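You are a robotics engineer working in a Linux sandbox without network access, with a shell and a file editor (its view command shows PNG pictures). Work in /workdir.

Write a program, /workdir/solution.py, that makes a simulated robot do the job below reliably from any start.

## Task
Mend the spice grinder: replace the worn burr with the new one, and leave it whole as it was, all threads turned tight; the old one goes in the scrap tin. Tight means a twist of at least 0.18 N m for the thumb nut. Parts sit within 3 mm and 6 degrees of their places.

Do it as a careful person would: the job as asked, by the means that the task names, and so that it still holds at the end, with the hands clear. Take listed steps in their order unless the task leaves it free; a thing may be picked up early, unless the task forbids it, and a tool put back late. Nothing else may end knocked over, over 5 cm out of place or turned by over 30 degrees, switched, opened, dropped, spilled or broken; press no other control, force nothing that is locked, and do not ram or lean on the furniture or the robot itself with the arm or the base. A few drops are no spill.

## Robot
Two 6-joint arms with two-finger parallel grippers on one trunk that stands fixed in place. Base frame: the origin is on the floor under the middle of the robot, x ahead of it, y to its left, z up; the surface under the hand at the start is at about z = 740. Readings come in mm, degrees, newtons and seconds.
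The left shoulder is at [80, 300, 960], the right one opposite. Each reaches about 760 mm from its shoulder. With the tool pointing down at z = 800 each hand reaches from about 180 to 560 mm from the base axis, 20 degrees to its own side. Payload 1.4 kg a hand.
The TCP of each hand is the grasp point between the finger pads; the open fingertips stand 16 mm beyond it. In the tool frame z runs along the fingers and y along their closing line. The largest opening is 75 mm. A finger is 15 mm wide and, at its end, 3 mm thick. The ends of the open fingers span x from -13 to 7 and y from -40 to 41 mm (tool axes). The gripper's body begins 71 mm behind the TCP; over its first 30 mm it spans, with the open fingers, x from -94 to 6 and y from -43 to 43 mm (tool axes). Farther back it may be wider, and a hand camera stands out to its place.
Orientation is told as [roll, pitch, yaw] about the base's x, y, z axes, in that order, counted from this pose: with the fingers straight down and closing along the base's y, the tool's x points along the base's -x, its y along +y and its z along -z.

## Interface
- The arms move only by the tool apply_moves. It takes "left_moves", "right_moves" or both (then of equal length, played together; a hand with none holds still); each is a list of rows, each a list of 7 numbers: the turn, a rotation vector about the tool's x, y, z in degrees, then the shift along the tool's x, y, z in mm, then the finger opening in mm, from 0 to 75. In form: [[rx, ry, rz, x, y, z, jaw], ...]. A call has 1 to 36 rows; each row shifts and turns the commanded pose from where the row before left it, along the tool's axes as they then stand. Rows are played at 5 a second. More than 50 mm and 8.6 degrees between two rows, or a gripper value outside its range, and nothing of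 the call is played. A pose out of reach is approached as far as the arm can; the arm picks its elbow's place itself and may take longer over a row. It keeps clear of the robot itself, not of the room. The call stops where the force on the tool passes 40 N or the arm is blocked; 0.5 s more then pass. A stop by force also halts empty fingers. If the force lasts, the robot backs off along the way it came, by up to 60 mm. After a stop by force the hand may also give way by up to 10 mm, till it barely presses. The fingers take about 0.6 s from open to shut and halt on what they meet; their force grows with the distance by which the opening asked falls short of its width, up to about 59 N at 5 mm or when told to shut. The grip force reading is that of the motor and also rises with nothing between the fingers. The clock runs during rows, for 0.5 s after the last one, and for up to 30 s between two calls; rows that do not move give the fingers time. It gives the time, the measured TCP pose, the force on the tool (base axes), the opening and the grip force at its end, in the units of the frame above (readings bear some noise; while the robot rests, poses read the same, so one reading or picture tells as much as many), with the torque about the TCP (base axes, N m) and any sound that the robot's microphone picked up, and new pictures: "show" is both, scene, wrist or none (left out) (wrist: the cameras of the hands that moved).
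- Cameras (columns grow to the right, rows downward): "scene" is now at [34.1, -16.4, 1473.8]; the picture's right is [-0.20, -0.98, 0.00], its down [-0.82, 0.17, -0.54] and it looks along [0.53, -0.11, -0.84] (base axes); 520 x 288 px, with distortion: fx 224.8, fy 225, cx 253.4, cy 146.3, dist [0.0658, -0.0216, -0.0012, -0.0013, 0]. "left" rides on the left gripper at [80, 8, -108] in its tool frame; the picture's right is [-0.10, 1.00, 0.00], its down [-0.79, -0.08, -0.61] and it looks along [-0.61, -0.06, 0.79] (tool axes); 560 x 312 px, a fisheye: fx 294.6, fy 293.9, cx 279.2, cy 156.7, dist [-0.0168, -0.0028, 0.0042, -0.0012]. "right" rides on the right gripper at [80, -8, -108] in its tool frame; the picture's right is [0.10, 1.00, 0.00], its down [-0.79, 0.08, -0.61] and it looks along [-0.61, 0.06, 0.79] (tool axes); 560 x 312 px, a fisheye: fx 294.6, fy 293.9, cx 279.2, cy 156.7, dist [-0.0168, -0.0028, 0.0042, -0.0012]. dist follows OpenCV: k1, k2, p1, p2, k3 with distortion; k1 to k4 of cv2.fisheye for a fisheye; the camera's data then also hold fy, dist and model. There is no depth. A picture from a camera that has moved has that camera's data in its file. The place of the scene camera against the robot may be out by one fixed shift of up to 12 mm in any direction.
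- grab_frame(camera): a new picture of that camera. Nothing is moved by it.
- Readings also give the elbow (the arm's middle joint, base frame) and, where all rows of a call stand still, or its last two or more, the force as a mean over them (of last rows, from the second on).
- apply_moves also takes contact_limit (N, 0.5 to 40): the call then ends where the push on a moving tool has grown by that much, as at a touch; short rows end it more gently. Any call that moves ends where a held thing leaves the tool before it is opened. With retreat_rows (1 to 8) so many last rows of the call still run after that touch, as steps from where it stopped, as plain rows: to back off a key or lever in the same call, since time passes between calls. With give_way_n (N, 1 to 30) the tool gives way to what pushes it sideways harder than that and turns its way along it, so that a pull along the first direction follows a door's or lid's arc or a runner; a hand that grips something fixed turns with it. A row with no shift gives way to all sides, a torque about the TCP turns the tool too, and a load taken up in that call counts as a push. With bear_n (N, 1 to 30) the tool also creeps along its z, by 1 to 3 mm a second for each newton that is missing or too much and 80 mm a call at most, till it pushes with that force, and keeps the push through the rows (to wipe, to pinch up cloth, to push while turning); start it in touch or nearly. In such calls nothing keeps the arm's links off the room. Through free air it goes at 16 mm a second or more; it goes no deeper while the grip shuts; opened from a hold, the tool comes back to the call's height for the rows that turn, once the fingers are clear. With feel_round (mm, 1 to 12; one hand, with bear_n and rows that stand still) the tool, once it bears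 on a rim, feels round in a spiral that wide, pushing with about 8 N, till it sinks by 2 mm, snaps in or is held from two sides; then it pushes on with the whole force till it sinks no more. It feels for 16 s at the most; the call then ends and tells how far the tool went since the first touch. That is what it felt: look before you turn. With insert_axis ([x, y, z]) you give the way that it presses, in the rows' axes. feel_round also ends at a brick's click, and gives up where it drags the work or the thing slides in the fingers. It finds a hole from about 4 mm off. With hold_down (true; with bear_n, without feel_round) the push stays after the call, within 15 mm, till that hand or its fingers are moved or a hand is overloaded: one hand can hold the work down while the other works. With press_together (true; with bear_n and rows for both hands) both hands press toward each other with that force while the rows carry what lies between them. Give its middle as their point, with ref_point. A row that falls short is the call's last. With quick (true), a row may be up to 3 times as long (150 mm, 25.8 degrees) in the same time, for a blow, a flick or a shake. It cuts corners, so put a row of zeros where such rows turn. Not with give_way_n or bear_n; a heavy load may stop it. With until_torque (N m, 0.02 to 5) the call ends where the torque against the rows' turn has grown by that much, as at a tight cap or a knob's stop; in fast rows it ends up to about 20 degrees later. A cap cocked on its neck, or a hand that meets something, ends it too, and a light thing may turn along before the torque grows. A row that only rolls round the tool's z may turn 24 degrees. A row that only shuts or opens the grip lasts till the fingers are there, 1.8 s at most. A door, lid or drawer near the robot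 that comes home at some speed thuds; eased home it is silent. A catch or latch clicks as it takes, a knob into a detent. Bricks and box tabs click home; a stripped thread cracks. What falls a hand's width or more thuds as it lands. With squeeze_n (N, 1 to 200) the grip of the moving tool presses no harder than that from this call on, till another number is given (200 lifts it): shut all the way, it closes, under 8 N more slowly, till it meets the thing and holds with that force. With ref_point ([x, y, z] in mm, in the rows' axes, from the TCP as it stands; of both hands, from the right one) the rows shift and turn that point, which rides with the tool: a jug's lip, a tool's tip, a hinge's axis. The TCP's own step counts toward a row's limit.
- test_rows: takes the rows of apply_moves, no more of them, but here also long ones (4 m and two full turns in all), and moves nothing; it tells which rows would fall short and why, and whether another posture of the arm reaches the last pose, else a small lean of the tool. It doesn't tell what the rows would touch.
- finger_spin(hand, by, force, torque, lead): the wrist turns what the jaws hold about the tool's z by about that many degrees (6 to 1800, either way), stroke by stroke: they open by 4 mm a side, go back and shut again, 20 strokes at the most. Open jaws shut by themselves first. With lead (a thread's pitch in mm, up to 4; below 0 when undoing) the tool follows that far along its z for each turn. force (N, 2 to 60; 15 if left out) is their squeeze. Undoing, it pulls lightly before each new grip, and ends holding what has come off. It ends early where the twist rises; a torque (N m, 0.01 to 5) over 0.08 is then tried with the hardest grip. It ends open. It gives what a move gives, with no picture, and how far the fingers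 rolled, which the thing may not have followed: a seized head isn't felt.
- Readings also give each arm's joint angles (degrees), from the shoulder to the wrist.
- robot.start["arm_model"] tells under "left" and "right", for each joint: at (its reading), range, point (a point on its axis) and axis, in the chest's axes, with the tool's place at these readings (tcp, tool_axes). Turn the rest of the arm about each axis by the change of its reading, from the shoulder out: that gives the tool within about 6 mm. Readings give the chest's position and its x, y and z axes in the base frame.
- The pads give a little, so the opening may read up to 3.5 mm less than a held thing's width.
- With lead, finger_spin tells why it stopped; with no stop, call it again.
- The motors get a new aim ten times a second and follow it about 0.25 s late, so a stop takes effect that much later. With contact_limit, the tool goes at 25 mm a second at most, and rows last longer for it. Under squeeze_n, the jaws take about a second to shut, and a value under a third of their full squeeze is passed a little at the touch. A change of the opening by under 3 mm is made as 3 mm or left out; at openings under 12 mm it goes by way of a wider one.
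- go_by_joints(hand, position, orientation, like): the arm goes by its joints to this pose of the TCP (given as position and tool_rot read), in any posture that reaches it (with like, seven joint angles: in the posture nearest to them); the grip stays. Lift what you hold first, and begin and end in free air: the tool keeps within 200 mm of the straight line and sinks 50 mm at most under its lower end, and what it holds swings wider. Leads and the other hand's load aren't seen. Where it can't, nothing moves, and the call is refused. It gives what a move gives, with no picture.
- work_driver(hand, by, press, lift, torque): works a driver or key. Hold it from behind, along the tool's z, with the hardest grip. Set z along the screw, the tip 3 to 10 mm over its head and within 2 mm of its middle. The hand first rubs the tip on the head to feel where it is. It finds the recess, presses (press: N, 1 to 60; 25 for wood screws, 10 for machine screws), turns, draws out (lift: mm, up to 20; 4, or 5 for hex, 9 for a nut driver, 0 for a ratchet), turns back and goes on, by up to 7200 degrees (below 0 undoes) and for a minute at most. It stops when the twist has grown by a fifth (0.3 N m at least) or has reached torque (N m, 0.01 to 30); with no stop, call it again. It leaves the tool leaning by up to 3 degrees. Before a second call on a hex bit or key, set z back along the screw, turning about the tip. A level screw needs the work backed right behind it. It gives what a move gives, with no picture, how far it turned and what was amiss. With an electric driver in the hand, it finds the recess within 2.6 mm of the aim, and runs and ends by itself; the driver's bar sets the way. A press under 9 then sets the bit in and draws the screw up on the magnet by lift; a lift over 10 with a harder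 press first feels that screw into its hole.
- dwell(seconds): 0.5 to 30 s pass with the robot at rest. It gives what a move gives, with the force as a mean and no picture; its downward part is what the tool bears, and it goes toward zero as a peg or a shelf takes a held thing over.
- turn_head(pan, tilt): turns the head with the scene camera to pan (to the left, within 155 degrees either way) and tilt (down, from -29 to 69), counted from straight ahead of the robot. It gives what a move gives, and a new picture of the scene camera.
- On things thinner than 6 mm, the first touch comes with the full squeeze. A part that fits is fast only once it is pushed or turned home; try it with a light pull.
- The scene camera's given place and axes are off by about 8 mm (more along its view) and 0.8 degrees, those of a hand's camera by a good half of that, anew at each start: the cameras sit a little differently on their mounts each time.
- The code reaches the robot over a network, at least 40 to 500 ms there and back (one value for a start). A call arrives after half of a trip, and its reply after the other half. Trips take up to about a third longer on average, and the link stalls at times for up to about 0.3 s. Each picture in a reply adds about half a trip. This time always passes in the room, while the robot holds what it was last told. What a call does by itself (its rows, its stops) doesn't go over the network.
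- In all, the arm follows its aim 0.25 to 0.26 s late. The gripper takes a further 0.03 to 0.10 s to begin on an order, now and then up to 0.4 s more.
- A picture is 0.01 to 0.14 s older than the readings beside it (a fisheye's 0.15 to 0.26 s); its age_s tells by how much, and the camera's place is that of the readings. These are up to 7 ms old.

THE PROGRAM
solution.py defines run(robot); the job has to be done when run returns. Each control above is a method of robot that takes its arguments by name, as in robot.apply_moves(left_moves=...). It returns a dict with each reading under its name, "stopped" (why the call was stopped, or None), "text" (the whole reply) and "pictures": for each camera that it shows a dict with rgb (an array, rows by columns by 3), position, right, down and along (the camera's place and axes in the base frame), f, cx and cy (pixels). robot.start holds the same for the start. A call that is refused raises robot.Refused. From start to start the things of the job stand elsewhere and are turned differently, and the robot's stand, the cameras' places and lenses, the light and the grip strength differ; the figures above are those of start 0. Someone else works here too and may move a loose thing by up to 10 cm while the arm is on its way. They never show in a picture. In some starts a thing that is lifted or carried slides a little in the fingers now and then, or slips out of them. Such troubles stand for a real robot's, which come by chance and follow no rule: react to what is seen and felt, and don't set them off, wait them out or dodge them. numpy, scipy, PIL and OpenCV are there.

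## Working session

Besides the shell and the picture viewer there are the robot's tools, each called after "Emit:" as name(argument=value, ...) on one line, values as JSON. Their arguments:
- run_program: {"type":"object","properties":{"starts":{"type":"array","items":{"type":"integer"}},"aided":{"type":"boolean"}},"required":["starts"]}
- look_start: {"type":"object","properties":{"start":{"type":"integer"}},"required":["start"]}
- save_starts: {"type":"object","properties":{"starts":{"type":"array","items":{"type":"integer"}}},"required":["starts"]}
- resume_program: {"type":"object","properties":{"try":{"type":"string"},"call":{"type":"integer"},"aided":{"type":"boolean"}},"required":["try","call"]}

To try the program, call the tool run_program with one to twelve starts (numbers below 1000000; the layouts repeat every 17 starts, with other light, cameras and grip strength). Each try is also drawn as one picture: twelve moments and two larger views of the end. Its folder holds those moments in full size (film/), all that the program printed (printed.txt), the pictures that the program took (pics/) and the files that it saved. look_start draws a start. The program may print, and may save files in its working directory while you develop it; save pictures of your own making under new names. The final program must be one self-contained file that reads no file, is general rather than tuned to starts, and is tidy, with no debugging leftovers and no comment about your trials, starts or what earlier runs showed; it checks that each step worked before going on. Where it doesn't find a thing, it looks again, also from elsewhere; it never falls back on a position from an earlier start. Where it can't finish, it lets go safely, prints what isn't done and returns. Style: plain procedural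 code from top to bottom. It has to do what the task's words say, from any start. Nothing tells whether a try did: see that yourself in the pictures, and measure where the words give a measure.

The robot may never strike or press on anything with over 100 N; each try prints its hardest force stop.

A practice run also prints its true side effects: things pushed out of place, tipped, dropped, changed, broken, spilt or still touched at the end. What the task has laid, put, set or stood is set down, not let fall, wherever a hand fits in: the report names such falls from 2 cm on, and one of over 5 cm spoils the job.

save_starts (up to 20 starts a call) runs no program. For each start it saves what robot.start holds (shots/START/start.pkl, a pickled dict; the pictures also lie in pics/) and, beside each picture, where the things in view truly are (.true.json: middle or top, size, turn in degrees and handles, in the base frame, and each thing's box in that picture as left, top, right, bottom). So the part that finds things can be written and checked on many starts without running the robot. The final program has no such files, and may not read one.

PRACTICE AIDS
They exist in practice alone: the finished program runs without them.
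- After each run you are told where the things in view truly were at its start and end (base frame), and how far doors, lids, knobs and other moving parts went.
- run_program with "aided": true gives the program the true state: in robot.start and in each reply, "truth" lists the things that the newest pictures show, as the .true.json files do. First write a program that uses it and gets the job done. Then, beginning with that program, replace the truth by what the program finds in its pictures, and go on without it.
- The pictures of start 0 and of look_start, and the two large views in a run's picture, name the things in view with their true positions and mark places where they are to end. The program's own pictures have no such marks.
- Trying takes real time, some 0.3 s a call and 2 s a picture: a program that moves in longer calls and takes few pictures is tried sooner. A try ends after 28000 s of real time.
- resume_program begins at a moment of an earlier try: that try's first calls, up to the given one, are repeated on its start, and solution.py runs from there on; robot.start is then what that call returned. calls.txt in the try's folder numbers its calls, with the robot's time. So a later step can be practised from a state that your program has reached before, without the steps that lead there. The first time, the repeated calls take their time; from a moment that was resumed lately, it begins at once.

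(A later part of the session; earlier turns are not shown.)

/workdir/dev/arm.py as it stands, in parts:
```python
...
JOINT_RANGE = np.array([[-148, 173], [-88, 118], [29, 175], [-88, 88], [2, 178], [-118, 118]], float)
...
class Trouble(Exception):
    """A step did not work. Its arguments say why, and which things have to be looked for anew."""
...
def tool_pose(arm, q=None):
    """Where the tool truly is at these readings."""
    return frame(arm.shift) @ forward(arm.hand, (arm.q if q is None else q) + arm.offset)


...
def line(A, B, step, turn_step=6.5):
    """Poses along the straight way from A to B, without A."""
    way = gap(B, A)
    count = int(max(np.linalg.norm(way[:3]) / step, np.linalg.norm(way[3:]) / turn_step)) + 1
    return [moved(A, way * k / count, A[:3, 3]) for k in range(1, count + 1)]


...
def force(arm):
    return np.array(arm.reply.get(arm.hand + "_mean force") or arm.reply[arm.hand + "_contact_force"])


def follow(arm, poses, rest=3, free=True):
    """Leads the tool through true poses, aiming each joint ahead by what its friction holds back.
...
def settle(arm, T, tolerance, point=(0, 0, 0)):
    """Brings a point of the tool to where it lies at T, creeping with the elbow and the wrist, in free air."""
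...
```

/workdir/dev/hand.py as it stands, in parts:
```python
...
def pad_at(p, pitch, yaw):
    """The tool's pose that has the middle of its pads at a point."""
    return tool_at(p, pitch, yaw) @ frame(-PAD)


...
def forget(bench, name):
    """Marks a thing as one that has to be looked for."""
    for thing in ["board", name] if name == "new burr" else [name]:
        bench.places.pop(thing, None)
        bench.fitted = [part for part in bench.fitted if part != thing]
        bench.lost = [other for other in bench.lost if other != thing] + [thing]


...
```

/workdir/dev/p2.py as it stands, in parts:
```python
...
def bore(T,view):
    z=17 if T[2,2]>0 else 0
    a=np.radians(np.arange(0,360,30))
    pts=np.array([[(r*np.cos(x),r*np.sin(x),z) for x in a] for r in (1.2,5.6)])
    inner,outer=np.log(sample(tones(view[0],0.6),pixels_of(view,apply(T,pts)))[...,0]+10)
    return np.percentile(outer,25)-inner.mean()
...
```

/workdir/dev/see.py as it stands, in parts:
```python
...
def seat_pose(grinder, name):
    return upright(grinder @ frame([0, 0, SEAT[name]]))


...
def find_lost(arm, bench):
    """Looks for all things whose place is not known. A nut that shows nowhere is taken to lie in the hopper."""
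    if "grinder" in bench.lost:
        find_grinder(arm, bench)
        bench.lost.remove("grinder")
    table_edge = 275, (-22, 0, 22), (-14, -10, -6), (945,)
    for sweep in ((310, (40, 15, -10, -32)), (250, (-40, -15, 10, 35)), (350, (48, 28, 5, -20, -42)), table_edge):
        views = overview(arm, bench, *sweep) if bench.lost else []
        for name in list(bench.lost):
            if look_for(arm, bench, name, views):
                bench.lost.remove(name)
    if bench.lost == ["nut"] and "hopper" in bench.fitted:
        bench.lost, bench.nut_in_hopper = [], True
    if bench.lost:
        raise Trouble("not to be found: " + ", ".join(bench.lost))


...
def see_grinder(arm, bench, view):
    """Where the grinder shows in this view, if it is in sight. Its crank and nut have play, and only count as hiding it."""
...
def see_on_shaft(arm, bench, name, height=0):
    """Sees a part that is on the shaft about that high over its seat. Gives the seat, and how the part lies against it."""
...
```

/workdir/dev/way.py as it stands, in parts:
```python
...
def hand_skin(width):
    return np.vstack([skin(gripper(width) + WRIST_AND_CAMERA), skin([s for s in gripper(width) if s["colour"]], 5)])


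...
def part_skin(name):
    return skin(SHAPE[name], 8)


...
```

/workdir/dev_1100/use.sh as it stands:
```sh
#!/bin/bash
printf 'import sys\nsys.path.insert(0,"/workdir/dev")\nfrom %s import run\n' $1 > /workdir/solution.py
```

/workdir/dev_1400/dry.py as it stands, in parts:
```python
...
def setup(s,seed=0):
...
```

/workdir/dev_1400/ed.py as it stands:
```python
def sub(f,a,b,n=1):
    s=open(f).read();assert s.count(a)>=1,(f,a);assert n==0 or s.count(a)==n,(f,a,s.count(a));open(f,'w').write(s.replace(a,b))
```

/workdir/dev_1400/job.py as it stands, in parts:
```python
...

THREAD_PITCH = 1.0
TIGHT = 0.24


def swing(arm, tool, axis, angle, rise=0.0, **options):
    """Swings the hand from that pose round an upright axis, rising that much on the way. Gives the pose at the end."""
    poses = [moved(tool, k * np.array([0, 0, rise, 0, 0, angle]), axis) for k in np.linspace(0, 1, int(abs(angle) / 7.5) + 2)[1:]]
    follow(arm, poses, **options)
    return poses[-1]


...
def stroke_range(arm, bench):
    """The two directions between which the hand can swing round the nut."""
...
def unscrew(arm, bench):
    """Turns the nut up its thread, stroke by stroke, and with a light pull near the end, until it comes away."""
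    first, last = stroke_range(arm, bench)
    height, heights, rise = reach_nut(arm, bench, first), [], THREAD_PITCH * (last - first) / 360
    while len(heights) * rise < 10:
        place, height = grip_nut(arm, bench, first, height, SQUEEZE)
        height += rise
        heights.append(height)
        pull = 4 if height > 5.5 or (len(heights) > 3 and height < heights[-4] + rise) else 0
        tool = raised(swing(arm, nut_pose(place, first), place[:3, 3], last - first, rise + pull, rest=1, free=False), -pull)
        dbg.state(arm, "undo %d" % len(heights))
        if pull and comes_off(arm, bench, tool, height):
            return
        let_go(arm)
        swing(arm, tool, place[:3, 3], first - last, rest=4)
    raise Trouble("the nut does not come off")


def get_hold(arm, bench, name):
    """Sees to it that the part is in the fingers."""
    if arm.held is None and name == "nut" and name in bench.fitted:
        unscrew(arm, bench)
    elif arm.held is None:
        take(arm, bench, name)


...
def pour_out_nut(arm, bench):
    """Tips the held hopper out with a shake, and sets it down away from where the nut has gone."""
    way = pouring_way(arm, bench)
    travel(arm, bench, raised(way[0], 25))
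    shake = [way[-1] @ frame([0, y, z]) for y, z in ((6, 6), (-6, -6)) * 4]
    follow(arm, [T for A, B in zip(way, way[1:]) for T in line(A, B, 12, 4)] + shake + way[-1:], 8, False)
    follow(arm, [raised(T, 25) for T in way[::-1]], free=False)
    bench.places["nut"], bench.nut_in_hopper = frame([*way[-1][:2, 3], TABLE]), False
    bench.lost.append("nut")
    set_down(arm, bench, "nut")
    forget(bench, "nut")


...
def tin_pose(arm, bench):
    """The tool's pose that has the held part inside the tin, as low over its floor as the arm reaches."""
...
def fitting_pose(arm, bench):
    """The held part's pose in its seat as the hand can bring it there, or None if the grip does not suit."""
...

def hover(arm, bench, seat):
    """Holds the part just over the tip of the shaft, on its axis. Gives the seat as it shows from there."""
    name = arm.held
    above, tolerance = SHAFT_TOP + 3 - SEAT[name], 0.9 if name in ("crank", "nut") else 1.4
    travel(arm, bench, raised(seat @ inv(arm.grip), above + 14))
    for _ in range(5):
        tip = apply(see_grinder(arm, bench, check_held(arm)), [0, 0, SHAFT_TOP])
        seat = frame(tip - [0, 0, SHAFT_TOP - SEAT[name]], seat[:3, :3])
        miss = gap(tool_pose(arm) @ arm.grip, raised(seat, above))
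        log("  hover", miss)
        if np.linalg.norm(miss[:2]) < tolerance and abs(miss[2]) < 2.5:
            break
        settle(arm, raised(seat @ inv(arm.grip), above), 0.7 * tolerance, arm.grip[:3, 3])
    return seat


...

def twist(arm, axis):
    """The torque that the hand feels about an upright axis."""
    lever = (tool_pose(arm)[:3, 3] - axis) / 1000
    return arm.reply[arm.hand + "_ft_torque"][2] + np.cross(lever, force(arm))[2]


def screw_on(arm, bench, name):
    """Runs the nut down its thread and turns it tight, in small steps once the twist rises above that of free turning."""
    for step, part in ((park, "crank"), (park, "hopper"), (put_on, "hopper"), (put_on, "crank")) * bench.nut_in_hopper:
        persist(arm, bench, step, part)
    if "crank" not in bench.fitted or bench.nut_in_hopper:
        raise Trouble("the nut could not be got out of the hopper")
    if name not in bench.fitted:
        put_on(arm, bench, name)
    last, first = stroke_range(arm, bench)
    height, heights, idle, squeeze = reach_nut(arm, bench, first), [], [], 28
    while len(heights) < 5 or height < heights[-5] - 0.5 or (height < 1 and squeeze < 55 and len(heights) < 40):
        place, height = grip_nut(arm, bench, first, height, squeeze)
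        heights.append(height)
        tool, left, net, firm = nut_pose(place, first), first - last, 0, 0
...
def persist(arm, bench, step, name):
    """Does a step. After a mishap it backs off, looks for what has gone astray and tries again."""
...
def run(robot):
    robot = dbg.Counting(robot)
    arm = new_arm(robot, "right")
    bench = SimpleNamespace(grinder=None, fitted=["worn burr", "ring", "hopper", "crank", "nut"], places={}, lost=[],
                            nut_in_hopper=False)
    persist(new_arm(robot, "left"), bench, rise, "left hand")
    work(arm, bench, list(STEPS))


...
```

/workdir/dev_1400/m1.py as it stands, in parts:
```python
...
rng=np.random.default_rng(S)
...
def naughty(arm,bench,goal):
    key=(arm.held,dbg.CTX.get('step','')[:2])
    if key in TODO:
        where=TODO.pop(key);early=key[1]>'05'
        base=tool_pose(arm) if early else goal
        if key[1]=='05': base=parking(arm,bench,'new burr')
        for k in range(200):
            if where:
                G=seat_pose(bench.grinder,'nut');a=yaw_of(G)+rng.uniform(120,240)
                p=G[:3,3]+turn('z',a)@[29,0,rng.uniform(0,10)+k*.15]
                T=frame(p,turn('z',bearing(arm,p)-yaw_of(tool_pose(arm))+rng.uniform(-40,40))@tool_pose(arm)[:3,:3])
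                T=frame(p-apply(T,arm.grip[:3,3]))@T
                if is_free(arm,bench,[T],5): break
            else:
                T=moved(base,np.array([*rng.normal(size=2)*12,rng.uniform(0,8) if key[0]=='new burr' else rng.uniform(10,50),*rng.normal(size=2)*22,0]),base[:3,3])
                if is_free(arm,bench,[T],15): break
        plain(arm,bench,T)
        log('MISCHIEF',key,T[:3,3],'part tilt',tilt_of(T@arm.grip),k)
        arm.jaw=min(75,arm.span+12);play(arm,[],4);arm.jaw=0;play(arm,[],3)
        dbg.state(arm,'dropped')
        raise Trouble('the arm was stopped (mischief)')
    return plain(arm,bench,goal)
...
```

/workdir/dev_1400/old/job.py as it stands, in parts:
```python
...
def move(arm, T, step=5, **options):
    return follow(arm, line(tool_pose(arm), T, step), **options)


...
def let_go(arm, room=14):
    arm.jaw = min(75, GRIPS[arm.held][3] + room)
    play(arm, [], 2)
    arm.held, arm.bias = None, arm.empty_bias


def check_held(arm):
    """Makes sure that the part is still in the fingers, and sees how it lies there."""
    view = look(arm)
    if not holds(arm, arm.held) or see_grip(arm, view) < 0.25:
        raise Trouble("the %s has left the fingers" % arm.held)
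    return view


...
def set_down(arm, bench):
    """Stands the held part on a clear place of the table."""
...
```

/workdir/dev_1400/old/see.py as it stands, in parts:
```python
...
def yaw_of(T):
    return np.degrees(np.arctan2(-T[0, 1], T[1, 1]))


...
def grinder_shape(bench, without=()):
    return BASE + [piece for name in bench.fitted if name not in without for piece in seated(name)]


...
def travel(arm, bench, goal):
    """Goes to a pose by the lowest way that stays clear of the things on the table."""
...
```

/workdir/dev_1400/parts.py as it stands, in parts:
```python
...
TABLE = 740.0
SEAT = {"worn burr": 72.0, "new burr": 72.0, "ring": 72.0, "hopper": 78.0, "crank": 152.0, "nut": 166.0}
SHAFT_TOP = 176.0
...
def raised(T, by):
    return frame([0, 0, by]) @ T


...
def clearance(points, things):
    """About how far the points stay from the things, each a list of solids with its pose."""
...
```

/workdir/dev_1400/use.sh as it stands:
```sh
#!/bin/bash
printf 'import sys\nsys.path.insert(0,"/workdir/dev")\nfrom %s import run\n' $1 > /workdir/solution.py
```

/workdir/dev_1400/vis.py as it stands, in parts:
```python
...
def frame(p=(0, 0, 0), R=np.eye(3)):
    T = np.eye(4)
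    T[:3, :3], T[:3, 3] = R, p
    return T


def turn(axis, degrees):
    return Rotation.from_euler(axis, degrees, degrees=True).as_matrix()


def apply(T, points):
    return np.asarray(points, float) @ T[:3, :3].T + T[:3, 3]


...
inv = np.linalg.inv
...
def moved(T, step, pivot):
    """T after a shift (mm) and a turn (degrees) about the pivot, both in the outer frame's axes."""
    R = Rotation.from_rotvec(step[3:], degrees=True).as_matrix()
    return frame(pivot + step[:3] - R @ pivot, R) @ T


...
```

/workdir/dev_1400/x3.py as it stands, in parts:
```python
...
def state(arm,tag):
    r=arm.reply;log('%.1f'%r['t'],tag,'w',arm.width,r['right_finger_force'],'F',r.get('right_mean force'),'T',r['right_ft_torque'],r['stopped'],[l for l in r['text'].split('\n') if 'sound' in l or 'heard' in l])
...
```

```bash
cd /workdir/dev; python3 - <<'E'
from ed import sub
s=open('job.py').read()
a=s.index('def hover(');b=s.index('def twist(')
s=s[:a]+'''def entry_height(name):
    """How high over its seat a part is brought onto the shaft's axis: with the shaft's tip just short of its bore."""
    return SHAFT_TOP + 3 - SEAT[name] - 30 * (name == "hopper")


def shown_seat(arm, bench, seat):
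    """The held part's seat as it shows from here."""
    tip = apply(see_grinder(arm, bench, check_held(arm)), [0, 0, SHAFT_TOP])
    return frame(tip - [0, 0, SHAFT_TOP - SEAT[arm.held]], seat[:3, :3])


def hover(arm, bench, seat):
    """Holds the part over the shaft, on its axis. Gives the seat as it shows from there."""
    above, tolerance = entry_height(arm.held), 0.9 if arm.held in ("crank", "nut") else 1.4
    travel(arm, bench, raised(seat @ inv(arm.grip), SHAFT_TOP + 17 - SEAT[arm.held]))
    move(arm, raised(seat @ inv(arm.grip), above + 7))
    for _ in range(5):
        seat = shown_seat(arm, bench, seat)
        miss = gap(tool_pose(arm) @ arm.grip, raised(seat, above))
        log("  hover", miss)
        if np.linalg.norm(miss[:2]) < tolerance and abs(miss[2]) < 2.5:
            break
        settle(arm, raised(seat @ inv(arm.grip), above), 0.7 * tolerance, arm.grip[:3, 3])
    return seat


def sink(arm, bench, seat, end):
    """Lowers the held part straight down the shaft to that height over its seat. Gives the pose at which the tool presses it.

    Where the part is caught, it is eased and tried a little aside. The arm bends at a light touch unseen by its
    readings, so the close fits are judged by sight."""
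    name, top = arm.held, gap(tool_pose(arm) @ arm.grip, seat)[2]
    straight, playing, drift = raised(tool_pose(arm), -top), np.array([1, 1, 0, 0, 0, name == "crank"]), np.zeros(6)
    for height in np.linspace(top, end, int(max(top - end, 0) / 17) + 2)[1:]:
        by_sight, aside = name in ("ring", "crank", "nut") and height < 20, np.zeros(6)
        for k in range(1, 15):
            pressing = raised(moved(straight, drift + aside, seat[:3, 3]), height - 3)
            move(arm, pressing, 3, free=not by_sight)
            miss = gap(tool_pose(arm) @ arm.grip, raised(seat, height))
            if by_sight or miss[2] > 2.3:
                shown = frame(seat_pose(see_grinder(arm, bench, check_held(arm)), name)[:3, 3], seat[:3, :3])
                miss = gap(tool_pose(arm) @ arm.grip, raised(shown, height))
                drift += 0.7 * playing * (aside - miss)
            log("  sink", k, round(height, 1), miss, force(arm), drift)
            if miss[2] < (0.5 + 0.03 * k if name == "nut" else 2.3):
                break
            aside = playing * [*(turn("z", 137.5 * k) @ [0.14 * k + 0.5 * (not by_sight), 0, 0]), 0, 0, 3 * (k % 3 - 1)]
            move(arm, raised(moved(straight, drift + aside, seat[:3, 3]), height + miss[2] + 2.5), 2, rest=1, free=False)
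        else:
            raise Trouble("the %s does not go down the shaft" % name)
    return pressing


def start_thread(arm, bench, seat, tool):
    """Presses the nut on the end of the thread and turns it in, and makes sure that it has stayed down."""
    angle = stroke_range(arm, bench)[0] - yaw_of(tool)
    swing(arm, raised(tool, 1), seat[:3, 3], angle, free=False)
    seat = seat @ frame(R=turn("z", angle))
    if gap(tool_pose(arm) @ arm.grip, shown_seat(arm, bench, seat))[2] > THREAD_END + 0.9:
        sink(arm, bench, seat, THREAD_END)


def put_on(arm, bench, name):
    """Puts a part into its seat on the shaft; the nut onto the end of its thread."""
    for _ in range(7):
        get_hold(arm, bench, name)
        seat = fitting_pose(arm, bench)
        if seat is not None:
            break
        set_down(arm, bench)
        find_lost(arm, bench)
    else:
        raise Trouble("the %s cannot be gripped the right way up" % name)
    seat = hover(arm, bench, seat)
    below = [(grinder_shape(bench), bench.grinder)]
    fingers = apply(frame(seat_pose(bench.grinder, name)[:3, 3], seat[:3, :3]) @ inv(arm.grip), hand_skin(round(arm.width)))
    end = THREAD_END if name == "nut" else next((z for z in range(9) if clearance(fingers + [0, 0, z], below) > 0), 9)
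    tool = sink(arm, bench, seat, end)
    dbg.state(arm, "down")
    bench.fitted.append(name)
    if name == "nut":
        start_thread(arm, bench, seat, tool)
        dbg.state(arm, "started")
    let_go(arm, 7 if name == "new burr" else 14)
    move(arm, raised(tool_pose(arm), 28), 8)
    seat, off = see_on_shaft(arm, bench, name, end * (name == "nut"))
    dbg.state(arm, "fitted")
    if name != "nut" and off[2] > 2.5:
        bench.fitted.remove(name)
        bench.places[name] = moved(seat, off, seat[:3, 3])
        raise Trouble("the %s is not down in its seat" % name)


'''+s[b:]
open('job.py','w').write(s)
sub('job.py','THREAD_PITCH = 1.0\n','THREAD_PITCH = 1.0\nTHREAD_END = 5.5\n')
sub('job.py','pull = 4 if height > 5.5 or','pull = 4 if height > THREAD_END or')
sub('job.py','''    shake = [way[-1] @ frame([0, y, z]) for y, z in ((6, 6), (-6, -6)) * 4]
    follow(arm, [T for A, B in zip(way, way[1:]) for T in line(A, B, 12, 4)] + shake + way[-1:], 8, False)
    follow(arm, [raised(T, 25) for T in way[::-1]], free=False)
    bench.places["nut"], bench.nut_in_hopper = frame([*way[-1][:2, 3], TABLE]), False
    bench.lost.append("nut")
    set_down(arm, bench, "nut")
    forget(bench, "nut")
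''','''    for poses, size in (([T for A, B in zip(way, way[1:]) for T in line(A, B, 12, 4)], 7), ([raised(T, 25) for T in way[::-1]], 14)):
        shake = [frame(turn("z", angle) @ [size, 0, size / 2 * (-1) ** k]) @ poses[-1] for k, angle in enumerate(range(0, 2640, 165))]
        follow(arm, poses + shake + poses[-1:], 6, False)
    bench.places["nut"], bench.nut_in_hopper = frame([*way[-1][:2, 3], TABLE]), False
    bench.pourings += 1
    bench.lost.append("nut")
    set_down(arm, bench, "nut")
    forget(bench, "nut")
    find_lost(arm, bench)
    if bench.nut_in_hopper:
        raise Trouble("the nut stays in the hopper")
''')
sub('job.py','''    for step, part in ((park, "crank"), (park, "hopper"), (put_on, "hopper"), (put_on, "crank")) * bench.nut_in_hopper:
        persist(arm, bench, step, part)
    if "crank" not in bench.fitted or bench.nut_in_hopper:
''','''    detour = [(park, "crank"), (park, "hopper"), (put_on, "hopper"), (put_on, "crank")] * bench.nut_in_hopper
    if not all(persist(arm, bench, *step) for step in detour) or "crank" not in bench.fitted:
''')
sub('job.py','nut_in_hopper=False)','nut_in_hopper=False, pourings=0)')
sub('see.py','''if bench.lost == ["nut"] and "hopper" in bench.fitted:''','''if bench.lost == ["nut"] and bench.pourings < 4:''')
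E
grep -n "nut_in_hopper" *.py | grep -v "^job\|^see"; sed -n 40,80p dry.py
```

```text
dry.py:59:    bench=SimpleNamespace(grinder=P('thumb nut',740),fitted=["worn burr","ring","hopper","crank","nut"],places={'tin':P('scrap tin',740),'board':P('spares board',740),'new burr':P('new burr',750)},lost=[],nut_in_hopper=False)
dry4.py:3:    arm,bench=setup(s,int(sys.argv[1]));bench.fitted.remove('nut');bench.nut_in_hopper=True;t=time.time()
e_tmp.py:5:        bench.lost, bench.nut_in_hopper = [], True
e_tmp.py:34:    bench.places["nut"], bench.nut_in_hopper = frame([*way[-1][:2, 3], TABLE]), False
e_tmp.py:42:    if name == "nut" and bench.nut_in_hopper:
e_tmp.py:45:    if name == "hopper" and bench.nut_in_hopper:
e_tmp.py:52:    last, first''','''    for step, part in ((park, "crank"), (park, "hopper"), (put_on, "hopper"), (put_on, "crank")) * bench.nut_in_hopper:
e_tmp.py:54:    if "crank" not in bench.fitted or bench.nut_in_hopper:
e_tmp.py:60:                            nut_in_hopper=False)''')
e_tmp.py:61:sub('dry.py',"lost=[])","lost=[],nut_in_hopper=False)")
    if name=='crank' and t<allow: R=turn('z',heading(T[:3,0]))
    return rest_at(name,R,middle(name,T))
def rest_at(name,R,p):
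    P=corners(SHAPE[name])@R.T;lo,hi=P.min(0),P.max(0)
    return frame([p[0]-(lo[0]+hi[0])/2,p[1]-(lo[1]+hi[1])/2,TABLE-lo[2]],R)
patch('forget',forget_)
def layout(s):
    th={}
    for f in glob.glob('/workdir/shots/%d/pics/*.true.json'%s):
        for x in json.load(open(f))['things']:
            if 'centre' in x: th.setdefault(x['name'],x)
    return th
def setup(s,seed=0):
    th=layout(s);start=pickle.load(open('/workdir/shots/%d/start.pkl'%s,'rb'))
    arm=new_arm(SimpleNamespace(start=start),'right');r=np.random.default_rng(seed+100*s)
    if seed:
        arm.offset=r.normal(size=6)*[.5,.8,.8,3.5,2.5,3.5];home=backward('right',tool_at(polar(arm,320,0,880),0,0))
        arm.shift=forward('right',home)[:3,3]-forward('right',home+arm.offset)[:3,3]
    P=lambda n,z:frame([*th[n]['centre'][:2],z],turn('z',th[n]['yaw']))
    bench=SimpleNamespace(grinder=P('thumb nut',740),fitted=["worn burr","ring","hopper","crank","nut"],places={'tin':P('scrap tin',740),'board':P('spares board',740),'new burr':P('new burr',750)},lost=[],nut_in_hopper=False)
    if th['new burr']['tilt']>5:
        c=np.array(th['new burr']['centre']);B=bench.places['board'];l=apply(inv(B),c)[:2]/[50,55];k=np.abs(l).argmax();out=B[:3,k]*np.sign(l[k])
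        R=Rotation.from_rotvec(np.cross([0,0,1],out)*th['new burr']['tilt'],degrees=True).as_matrix()
        bench.places['new burr']=rest_at('new burr',R,c)
    S.rows=0;S.k=0;S.undo=True;OUT.clear()
    return arm,bench
def go(arm,bench,steps):
    for step,name,_ in steps:
        t=time.time()
        try:
            getattr(job,step.__name__)(arm,bench,name);bench.lost=[]
        except Trouble as e: OUT.append('  FAIL %s %s %s'%(step.__name__,name,e.args));return False
        if name=='nut': S.undo=False
        if time.time()-t>8: OUT.append('  SLOW %s %.0f'%(name,time.time()-t))
    return True
if __name__=='__main__':
    seed=int(sys.argv[1])
    for s in map(int,sys.argv[2:]) if sys.argv[2:] else range(17):
        arm,bench=setup(s,seed);ok=go(arm,bench,STEPS[:-1]+[(withdraw,'hand','')])
        print('==',s,ok,S.rows/5,stroke_range(arm,bench)-bearing(arm,bench.grinder[:3,3]))
        for l in OUT:
```

```bash
cd /workdir/dev; sed -i 's/THREAD_END + 0.9/THREAD_END + 0.6/' job.py; sed -i 's/nut_in_hopper=False)/nut_in_hopper=False,pourings=0)/' dry.py; (timeout 560 python3 dry.py 1 > /tmp/d1.txt 2>&1 &  timeout 560 python3 dry.py 2 > /tmp/d2.txt 2>&1; wait); grep -h "==\|FAIL\|  tin\|Error" /tmp/d1.txt /tmp/d2.txt | uniq | cut -c1-100 | paste - - | head -40
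```

```text
== 0 True 473.6 [-85.  80.]	  tin 45 0 drop 0.5 [539.53  83.63 767.34] elbow 64.5470203331874
== 1 True 466.4 [-80.  80.]	  tin 54 8 drop 0.5 [574.01 177.79 768.49] elbow 36.45321004652761
== 2 True 485.0 [-55.  55.]	  tin 45 0 drop 0.5 [563.44  85.74 767.34] elbow 52.354387915011905
== 3 True 478.4 [-55.  55.]	  tin 54 0 drop 0.5 [566.71 138.42 768.49] elbow 44.90929082526553
== 4 True 467.8 [-75.  75.]	  tin 45 0 drop 0.5 [569.46  92.73 767.34] elbow 49.19740975267162
== 5 True 462.6 [-75.  75.]	  tin 54 0 drop 0.5 [559.96 182.14 768.5 ] elbow 37.67275338248702
== 6 True 474.4 [-85.  85.]	  tin 48 0 drop 0.5 [559.81 152.3  767.75] elbow 44.12146546951321
== 7 True 473.8 [-60.  60.]	  tin 45 0 drop 0.5 [506.61  69.54 767.34] elbow 78.21247184091315
== 8 True 472.4 [-85.  85.]	  tin 45 0 drop 0.5 [630.07  57.28 767.34] elbow 43.282857471517815
== 9 True 470.0 [-85.  85.]	  tin 48 0 drop 0.5 [526.22 198.89 767.75] elbow 45.115185131790696
== 10 True 476.6 [-85.  85.]	  tin 45 0 drop 0.5 [570.39  80.81 767.34] elbow 60.25802662450548
== 11 True 458.8 [-80.  75.]	  tin 45 0 drop 0.5 [526.95 149.15 767.34] elbow 50.26671502026118
== 12 True 476.0 [-85.  85.]	  tin 54 0 drop 0.5 [568.71 140.42 768.49] elbow 42.10427823027217
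== 13 True 465.0 [-65.  65.]	  tin 54 0 drop 0.5 [544.04 181.07 768.5 ] elbow 36.56508205095814
== 14 True 462.2 [-75.  75.]	  tin 57 14 drop 5.8 [612.57 139.92 774.08] elbow 34.42652698608127
== 15 True 481.4 [-70.  75.]	  tin 45 0 drop 0.5 [582.3   71.94 767.34] elbow 52.09513078550655
== 16 True 474.2 [-80.  80.]	  tin 45 0 drop 0.5 [663.77   8.81 767.34] elbow 38.468099147957304
== 0 True 478.6 [-75.  70.]	  tin 45 0 drop 0.5 [539.53  83.63 767.34] elbow 56.868861469731954
== 1 True 462.6 [-75.  75.]	  tin 60 14 drop 13.6 [569.62 173.7  782.03] elbow 38.93693277173103
== 2 True 480.8 [-60.  65.]	  tin 45 0 drop 0.5 [563.44  85.74 767.34] elbow 47.208644001192134
== 3 True 473.8 [-60.  60.]	  tin 51 0 drop 0.5 [566.71 138.42 768.16] elbow 37.36574659560835
== 4 True 467.0 [-75.  80.]	  tin 45 0 drop 0.5 [569.46  92.73 767.34] elbow 45.850932834546384
== 5 True 470.8 [-70.  70.]	  tin 57 8 drop 5.8 [554.2  176.59 774.08] elbow 40.608438284514236
== 6 True 474.4 [-85.  85.]	  tin 48 0 drop 0.5 [559.81 152.3  767.75] elbow 45.129206400624994
== 7 True 471.0 [-60.  55.]	  tin 45 0 drop 0.5 [506.61  69.54 767.34] elbow 78.10980272508323
== 8 True 468.8 [-80.  80.]	  tin 48 0 drop 0.5 [630.07  57.28 767.75] elbow 39.28116562426425
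== 9 True 469.6 [-80.  85.]	  tin 48 0 drop 0.5 [526.22 198.89 767.75] elbow 40.50903674561499
== 10 True 476.4 [-85.  85.]	  tin 45 0 drop 0.5 [570.39  80.81 767.34] elbow 55.166891420077334
== 11 True 458.2 [-75.  75.]	  tin 48 0 drop 0.5 [526.95 149.15 767.75] elbow 46.37881670693461
== 12 True 478.4 [-85.  85.]	  tin 45 0 drop 0.5 [568.71 140.42 767.34] elbow 49.70564778517112
== 13 True 463.2 [-80.  80.]	  tin 45 0 drop 0.5 [544.04 181.07 767.34] elbow 37.28140361143197
== 14 True 476.8 [-65.  60.]	  tin 60 14 drop 13.6 [612.57 139.92 782.03] elbow 38.446142710099615
== 15 True 471.4 [-75.  80.]	  tin 45 0 drop 0.5 [582.3   71.94 767.34] elbow 53.97082768471246
== 16 True 473.4 [-80.  80.]	  tin 51 0 drop 0.5 [663.77   8.81 768.15] elbow 44.49219920329317
```

```bash
cd /workdir/dev; cat > p3.py <<'E'
"""Tin reach over calibration errors."""
from dry import *
import arm as A
for low in (29,24):
  A.JOINT_RANGE[2,0]=low
  for s in (1,5,13,14):
    out=[]
    for seed in range(1,21):
        arm,bench=setup(s,seed);bench.fitted=[];arm.held='worn burr';arm.span=32;arm.jaw=0;arm.width=32
        arm.grip=inv(pad_at(np.array([0,0,14.3]),45,0))
        try: T=tin_pose(arm,bench);out.append('%.0f'%(apply(T@arm.grip,part_skin('worn burr'))[:,2].min()-744))
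        except Trouble: out.append('X')
    print(low,s,*out)
E
time python3 p3.py; grep -h "  tin\|^arm" ../runs/0{18,19,20}_start{35,65,48,69,64,52}/log.txt 2>/dev/null | cut -c1-110| uniq
```

```text
29 1 1 14 6 6 6 1 1 14 14 6 14 6 14 1 1 14 1 14 6 1
29 5 1 6 1 1 6 1 0 0 1 1 1 0 1 0 1 1 1 1 1 1
29 13 1 0 1 1 1 0 0 0 0 0 1 0 0 0 0 0 6 0 1 0
29 14 6 14 6 14 6 14 1 14 6 6 14 6 1 14 6 14 14 1 14 14
24 1 1 6 6 6 6 1 1 6 6 6 6 6 14 1 1 14 1 14 6 1
24 5 1 6 1 1 6 1 0 0 1 1 1 0 1 0 1 1 1 1 1 1
24 13 1 0 1 1 1 0 0 0 0 0 1 0 0 0 0 0 1 0 1 0
24 14 6 14 6 6 6 14 1 14 6 6 14 6 1 14 6 14 14 1 6 14
arm [   0.02   -0.52    0.32    0.49   -2.28   -1.24    0.     -0.      1.76  475.45 -154.16  -80.79] [3.17 0.
  tin 60 14 drop 12.6 [575.03 188.35 782.03] elbow 36.58054334496444
  tin 60 8 drop 12.6 [576.23 191.67 782.03] elbow 32.766362792090604
arm [   0.02   -0.39    0.2     0.43   -2.28   -1.2     0.      0.      1.66  475.69 -153.92  -80.77] [2.72 0.
arm [   0.01   -0.08    0.28    1.05   -0.     -1.5    -0.      0.      1.88  500.63 -137.6  -120.63] [3.28 1.
  tin 60 26 drop 13.7 [615.38 143.98 782.03] elbow 42.14977068131489
  tin 60 20 drop 13.7 [617.75 143.86 782.03] elbow 40.51588762459898
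arm [   0.03   -0.54    0.39    0.37   -2.3    -1.35    0.      0.      1.75  475.6  -154.23  -80.92] [1.6  0.
  tin 60 26 drop 14.5 [572.61 183.24 782.03] elbow 41.680968613990885
  tin 60 20 drop 16.6 [576.3  186.83 782.03] elbow 36.55537484425912
  tin 60 14 drop 13.8 [573.37 189.2  782.03] elbow 37.06301200934082
arm [   0.     -0.11    0.63   -0.04   -1.2    -1.86    0.     -0.      1.34  493.96 -110.59 -120.15] [1.84 0.
  tin 54 0 drop 0.5 [548.7  190.42 769.15] elbow 38.827283753961154
  tin 54 0 drop 0.5 [548.63 189.12 769.18] elbow 39.78324768748357
real	0m4.578s
user	0m4.609s
sys	0m0.136s
```

```bash
cd /workdir/runs; grep -h TROUBLE 01[5-9]_*/log.txt 020_*/log.txt | sed 's/TROUBLE [0-9.]* //; s/stopped in row [0-9]*//' | cut -c1-90 | sort | uniq -c | sort -rn | head -40; ls 020_start73 | grep -v "^v\|^o"; cat 020_start73/printed.txt | tail -5
```

```text
     35 ('not to be found: nut',)
     30 ('the arm was stopped (mischief)',)
     24 ('there is no clear way for the hand',)
     19 ('the arm was stopped ( (right hand): the held thing left the tool; the commanded pose is 
     13 ('not to be found: new burr',)
     11 ('not to be found: ring',)
      8 ('not to be found: board',)
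      7 ('the hopper cannot be gripped the right way up',)
      6 ('the new burr lies out of reach', 'new burr')
      6 ('the hopper lies out of reach', 'hopper')
      6 ('the crank lies out of reach', 'crank')
      5 ('the nut is not on the shaft', 'nut')
      3 ('the hopper does not come up',)
      3 ('the grinder is not where it was', 'grinder')
      3 ('the grinder is not to be found',)
      3 ('the fingers missed the worn burr', 'worn burr')
      3 ('the arm was stopped (None)',)
      2 ('the ring is not where it was', 'ring')
      2 ('the ring does not go down the shaft',)
      2 ('the nut does not come up',)
      2 ('the fingers missed the nut', 'nut')
      2 ('the crank is not where it was', 'crank')
      2 ('the arm was stopped ( (right hand): the force on the tool passed its limit at 40 N (the 
      1 ('the worn burr does not come up', 'worn burr')
      1 ('the tin is not where it was', 'tin')
      1 ('the nut lies out of reach', 'nut')
      1 ('the nut is not where it was', 'nut')
      1 ('the nut is not down in its seat',)
      1 ('the nut does not turn tight',)
      1 ('the nut does not go down the shaft',)
      1 ('the nut does not come up', 'nut')
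      1 ('the nut does not come off',)
      1 ('the nut could not be got out of the hopper',)
      1 ('the new burr is not where it was', 'new burr')
      1 ('the crank stays askew',)
calls.txt
cp_00_camera.pkl
cp_01_nut.pkl
cp_02_crank.pkl
cp_03_hopper.pkl
cp_04_ring.pkl
cp_05_worn_burr.pkl
cp_06_new_burr.pkl
cp_07_ring.pkl
cp_08_hopper.pkl
cp_09_crank.pkl
cp_10_nut.pkl
cp_11_crank.pkl
film
film.png
log.txt
pics
printed.txt
solution.py
trace.pkl
worn burr: the arm was stopped (stopped in row 8 (right hand): the held thing left the tool; the commanded pose is now the measured one)
The grinder is mended.
```

```bash
cd /workdir/dev; python3 - <<'E'
import re
s=open('m1.py').read()
a=s.index('PLAN=');b=s.index('TODO=')
s=s[:a]+"PLAN={76:[('nut','10','hopper')],77:[('nut','01','hopper')],78:[('nut','01'),('nut','10')],79:[('nut','01'),('nut','10')],80:[('hopper','03')],81:[('ring','04'),('crank','02')]}\n"+s[b:]
s=s.replace("else rng.uniform(10,50)","else rng.uniform(80,140) if key[0]=='nut' else rng.uniform(10,50)")
open('m1.py','w').write(s)
E
./use.sh m1; python3 -c "
import os;os.makedirs('/tmp/x_start1',exist_ok=True);os.chdir('/tmp/x_start1');import sys;sys.path.insert(0,'/workdir/dev');import m1"; python3 -m pyflakes vis.py 2>/dev/null | head -3; cd ..; df -h /workdir | tail -1; du -sh runs
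```

```text
/dev/vda        252G   15G   67G  18% /
13G	runs
```

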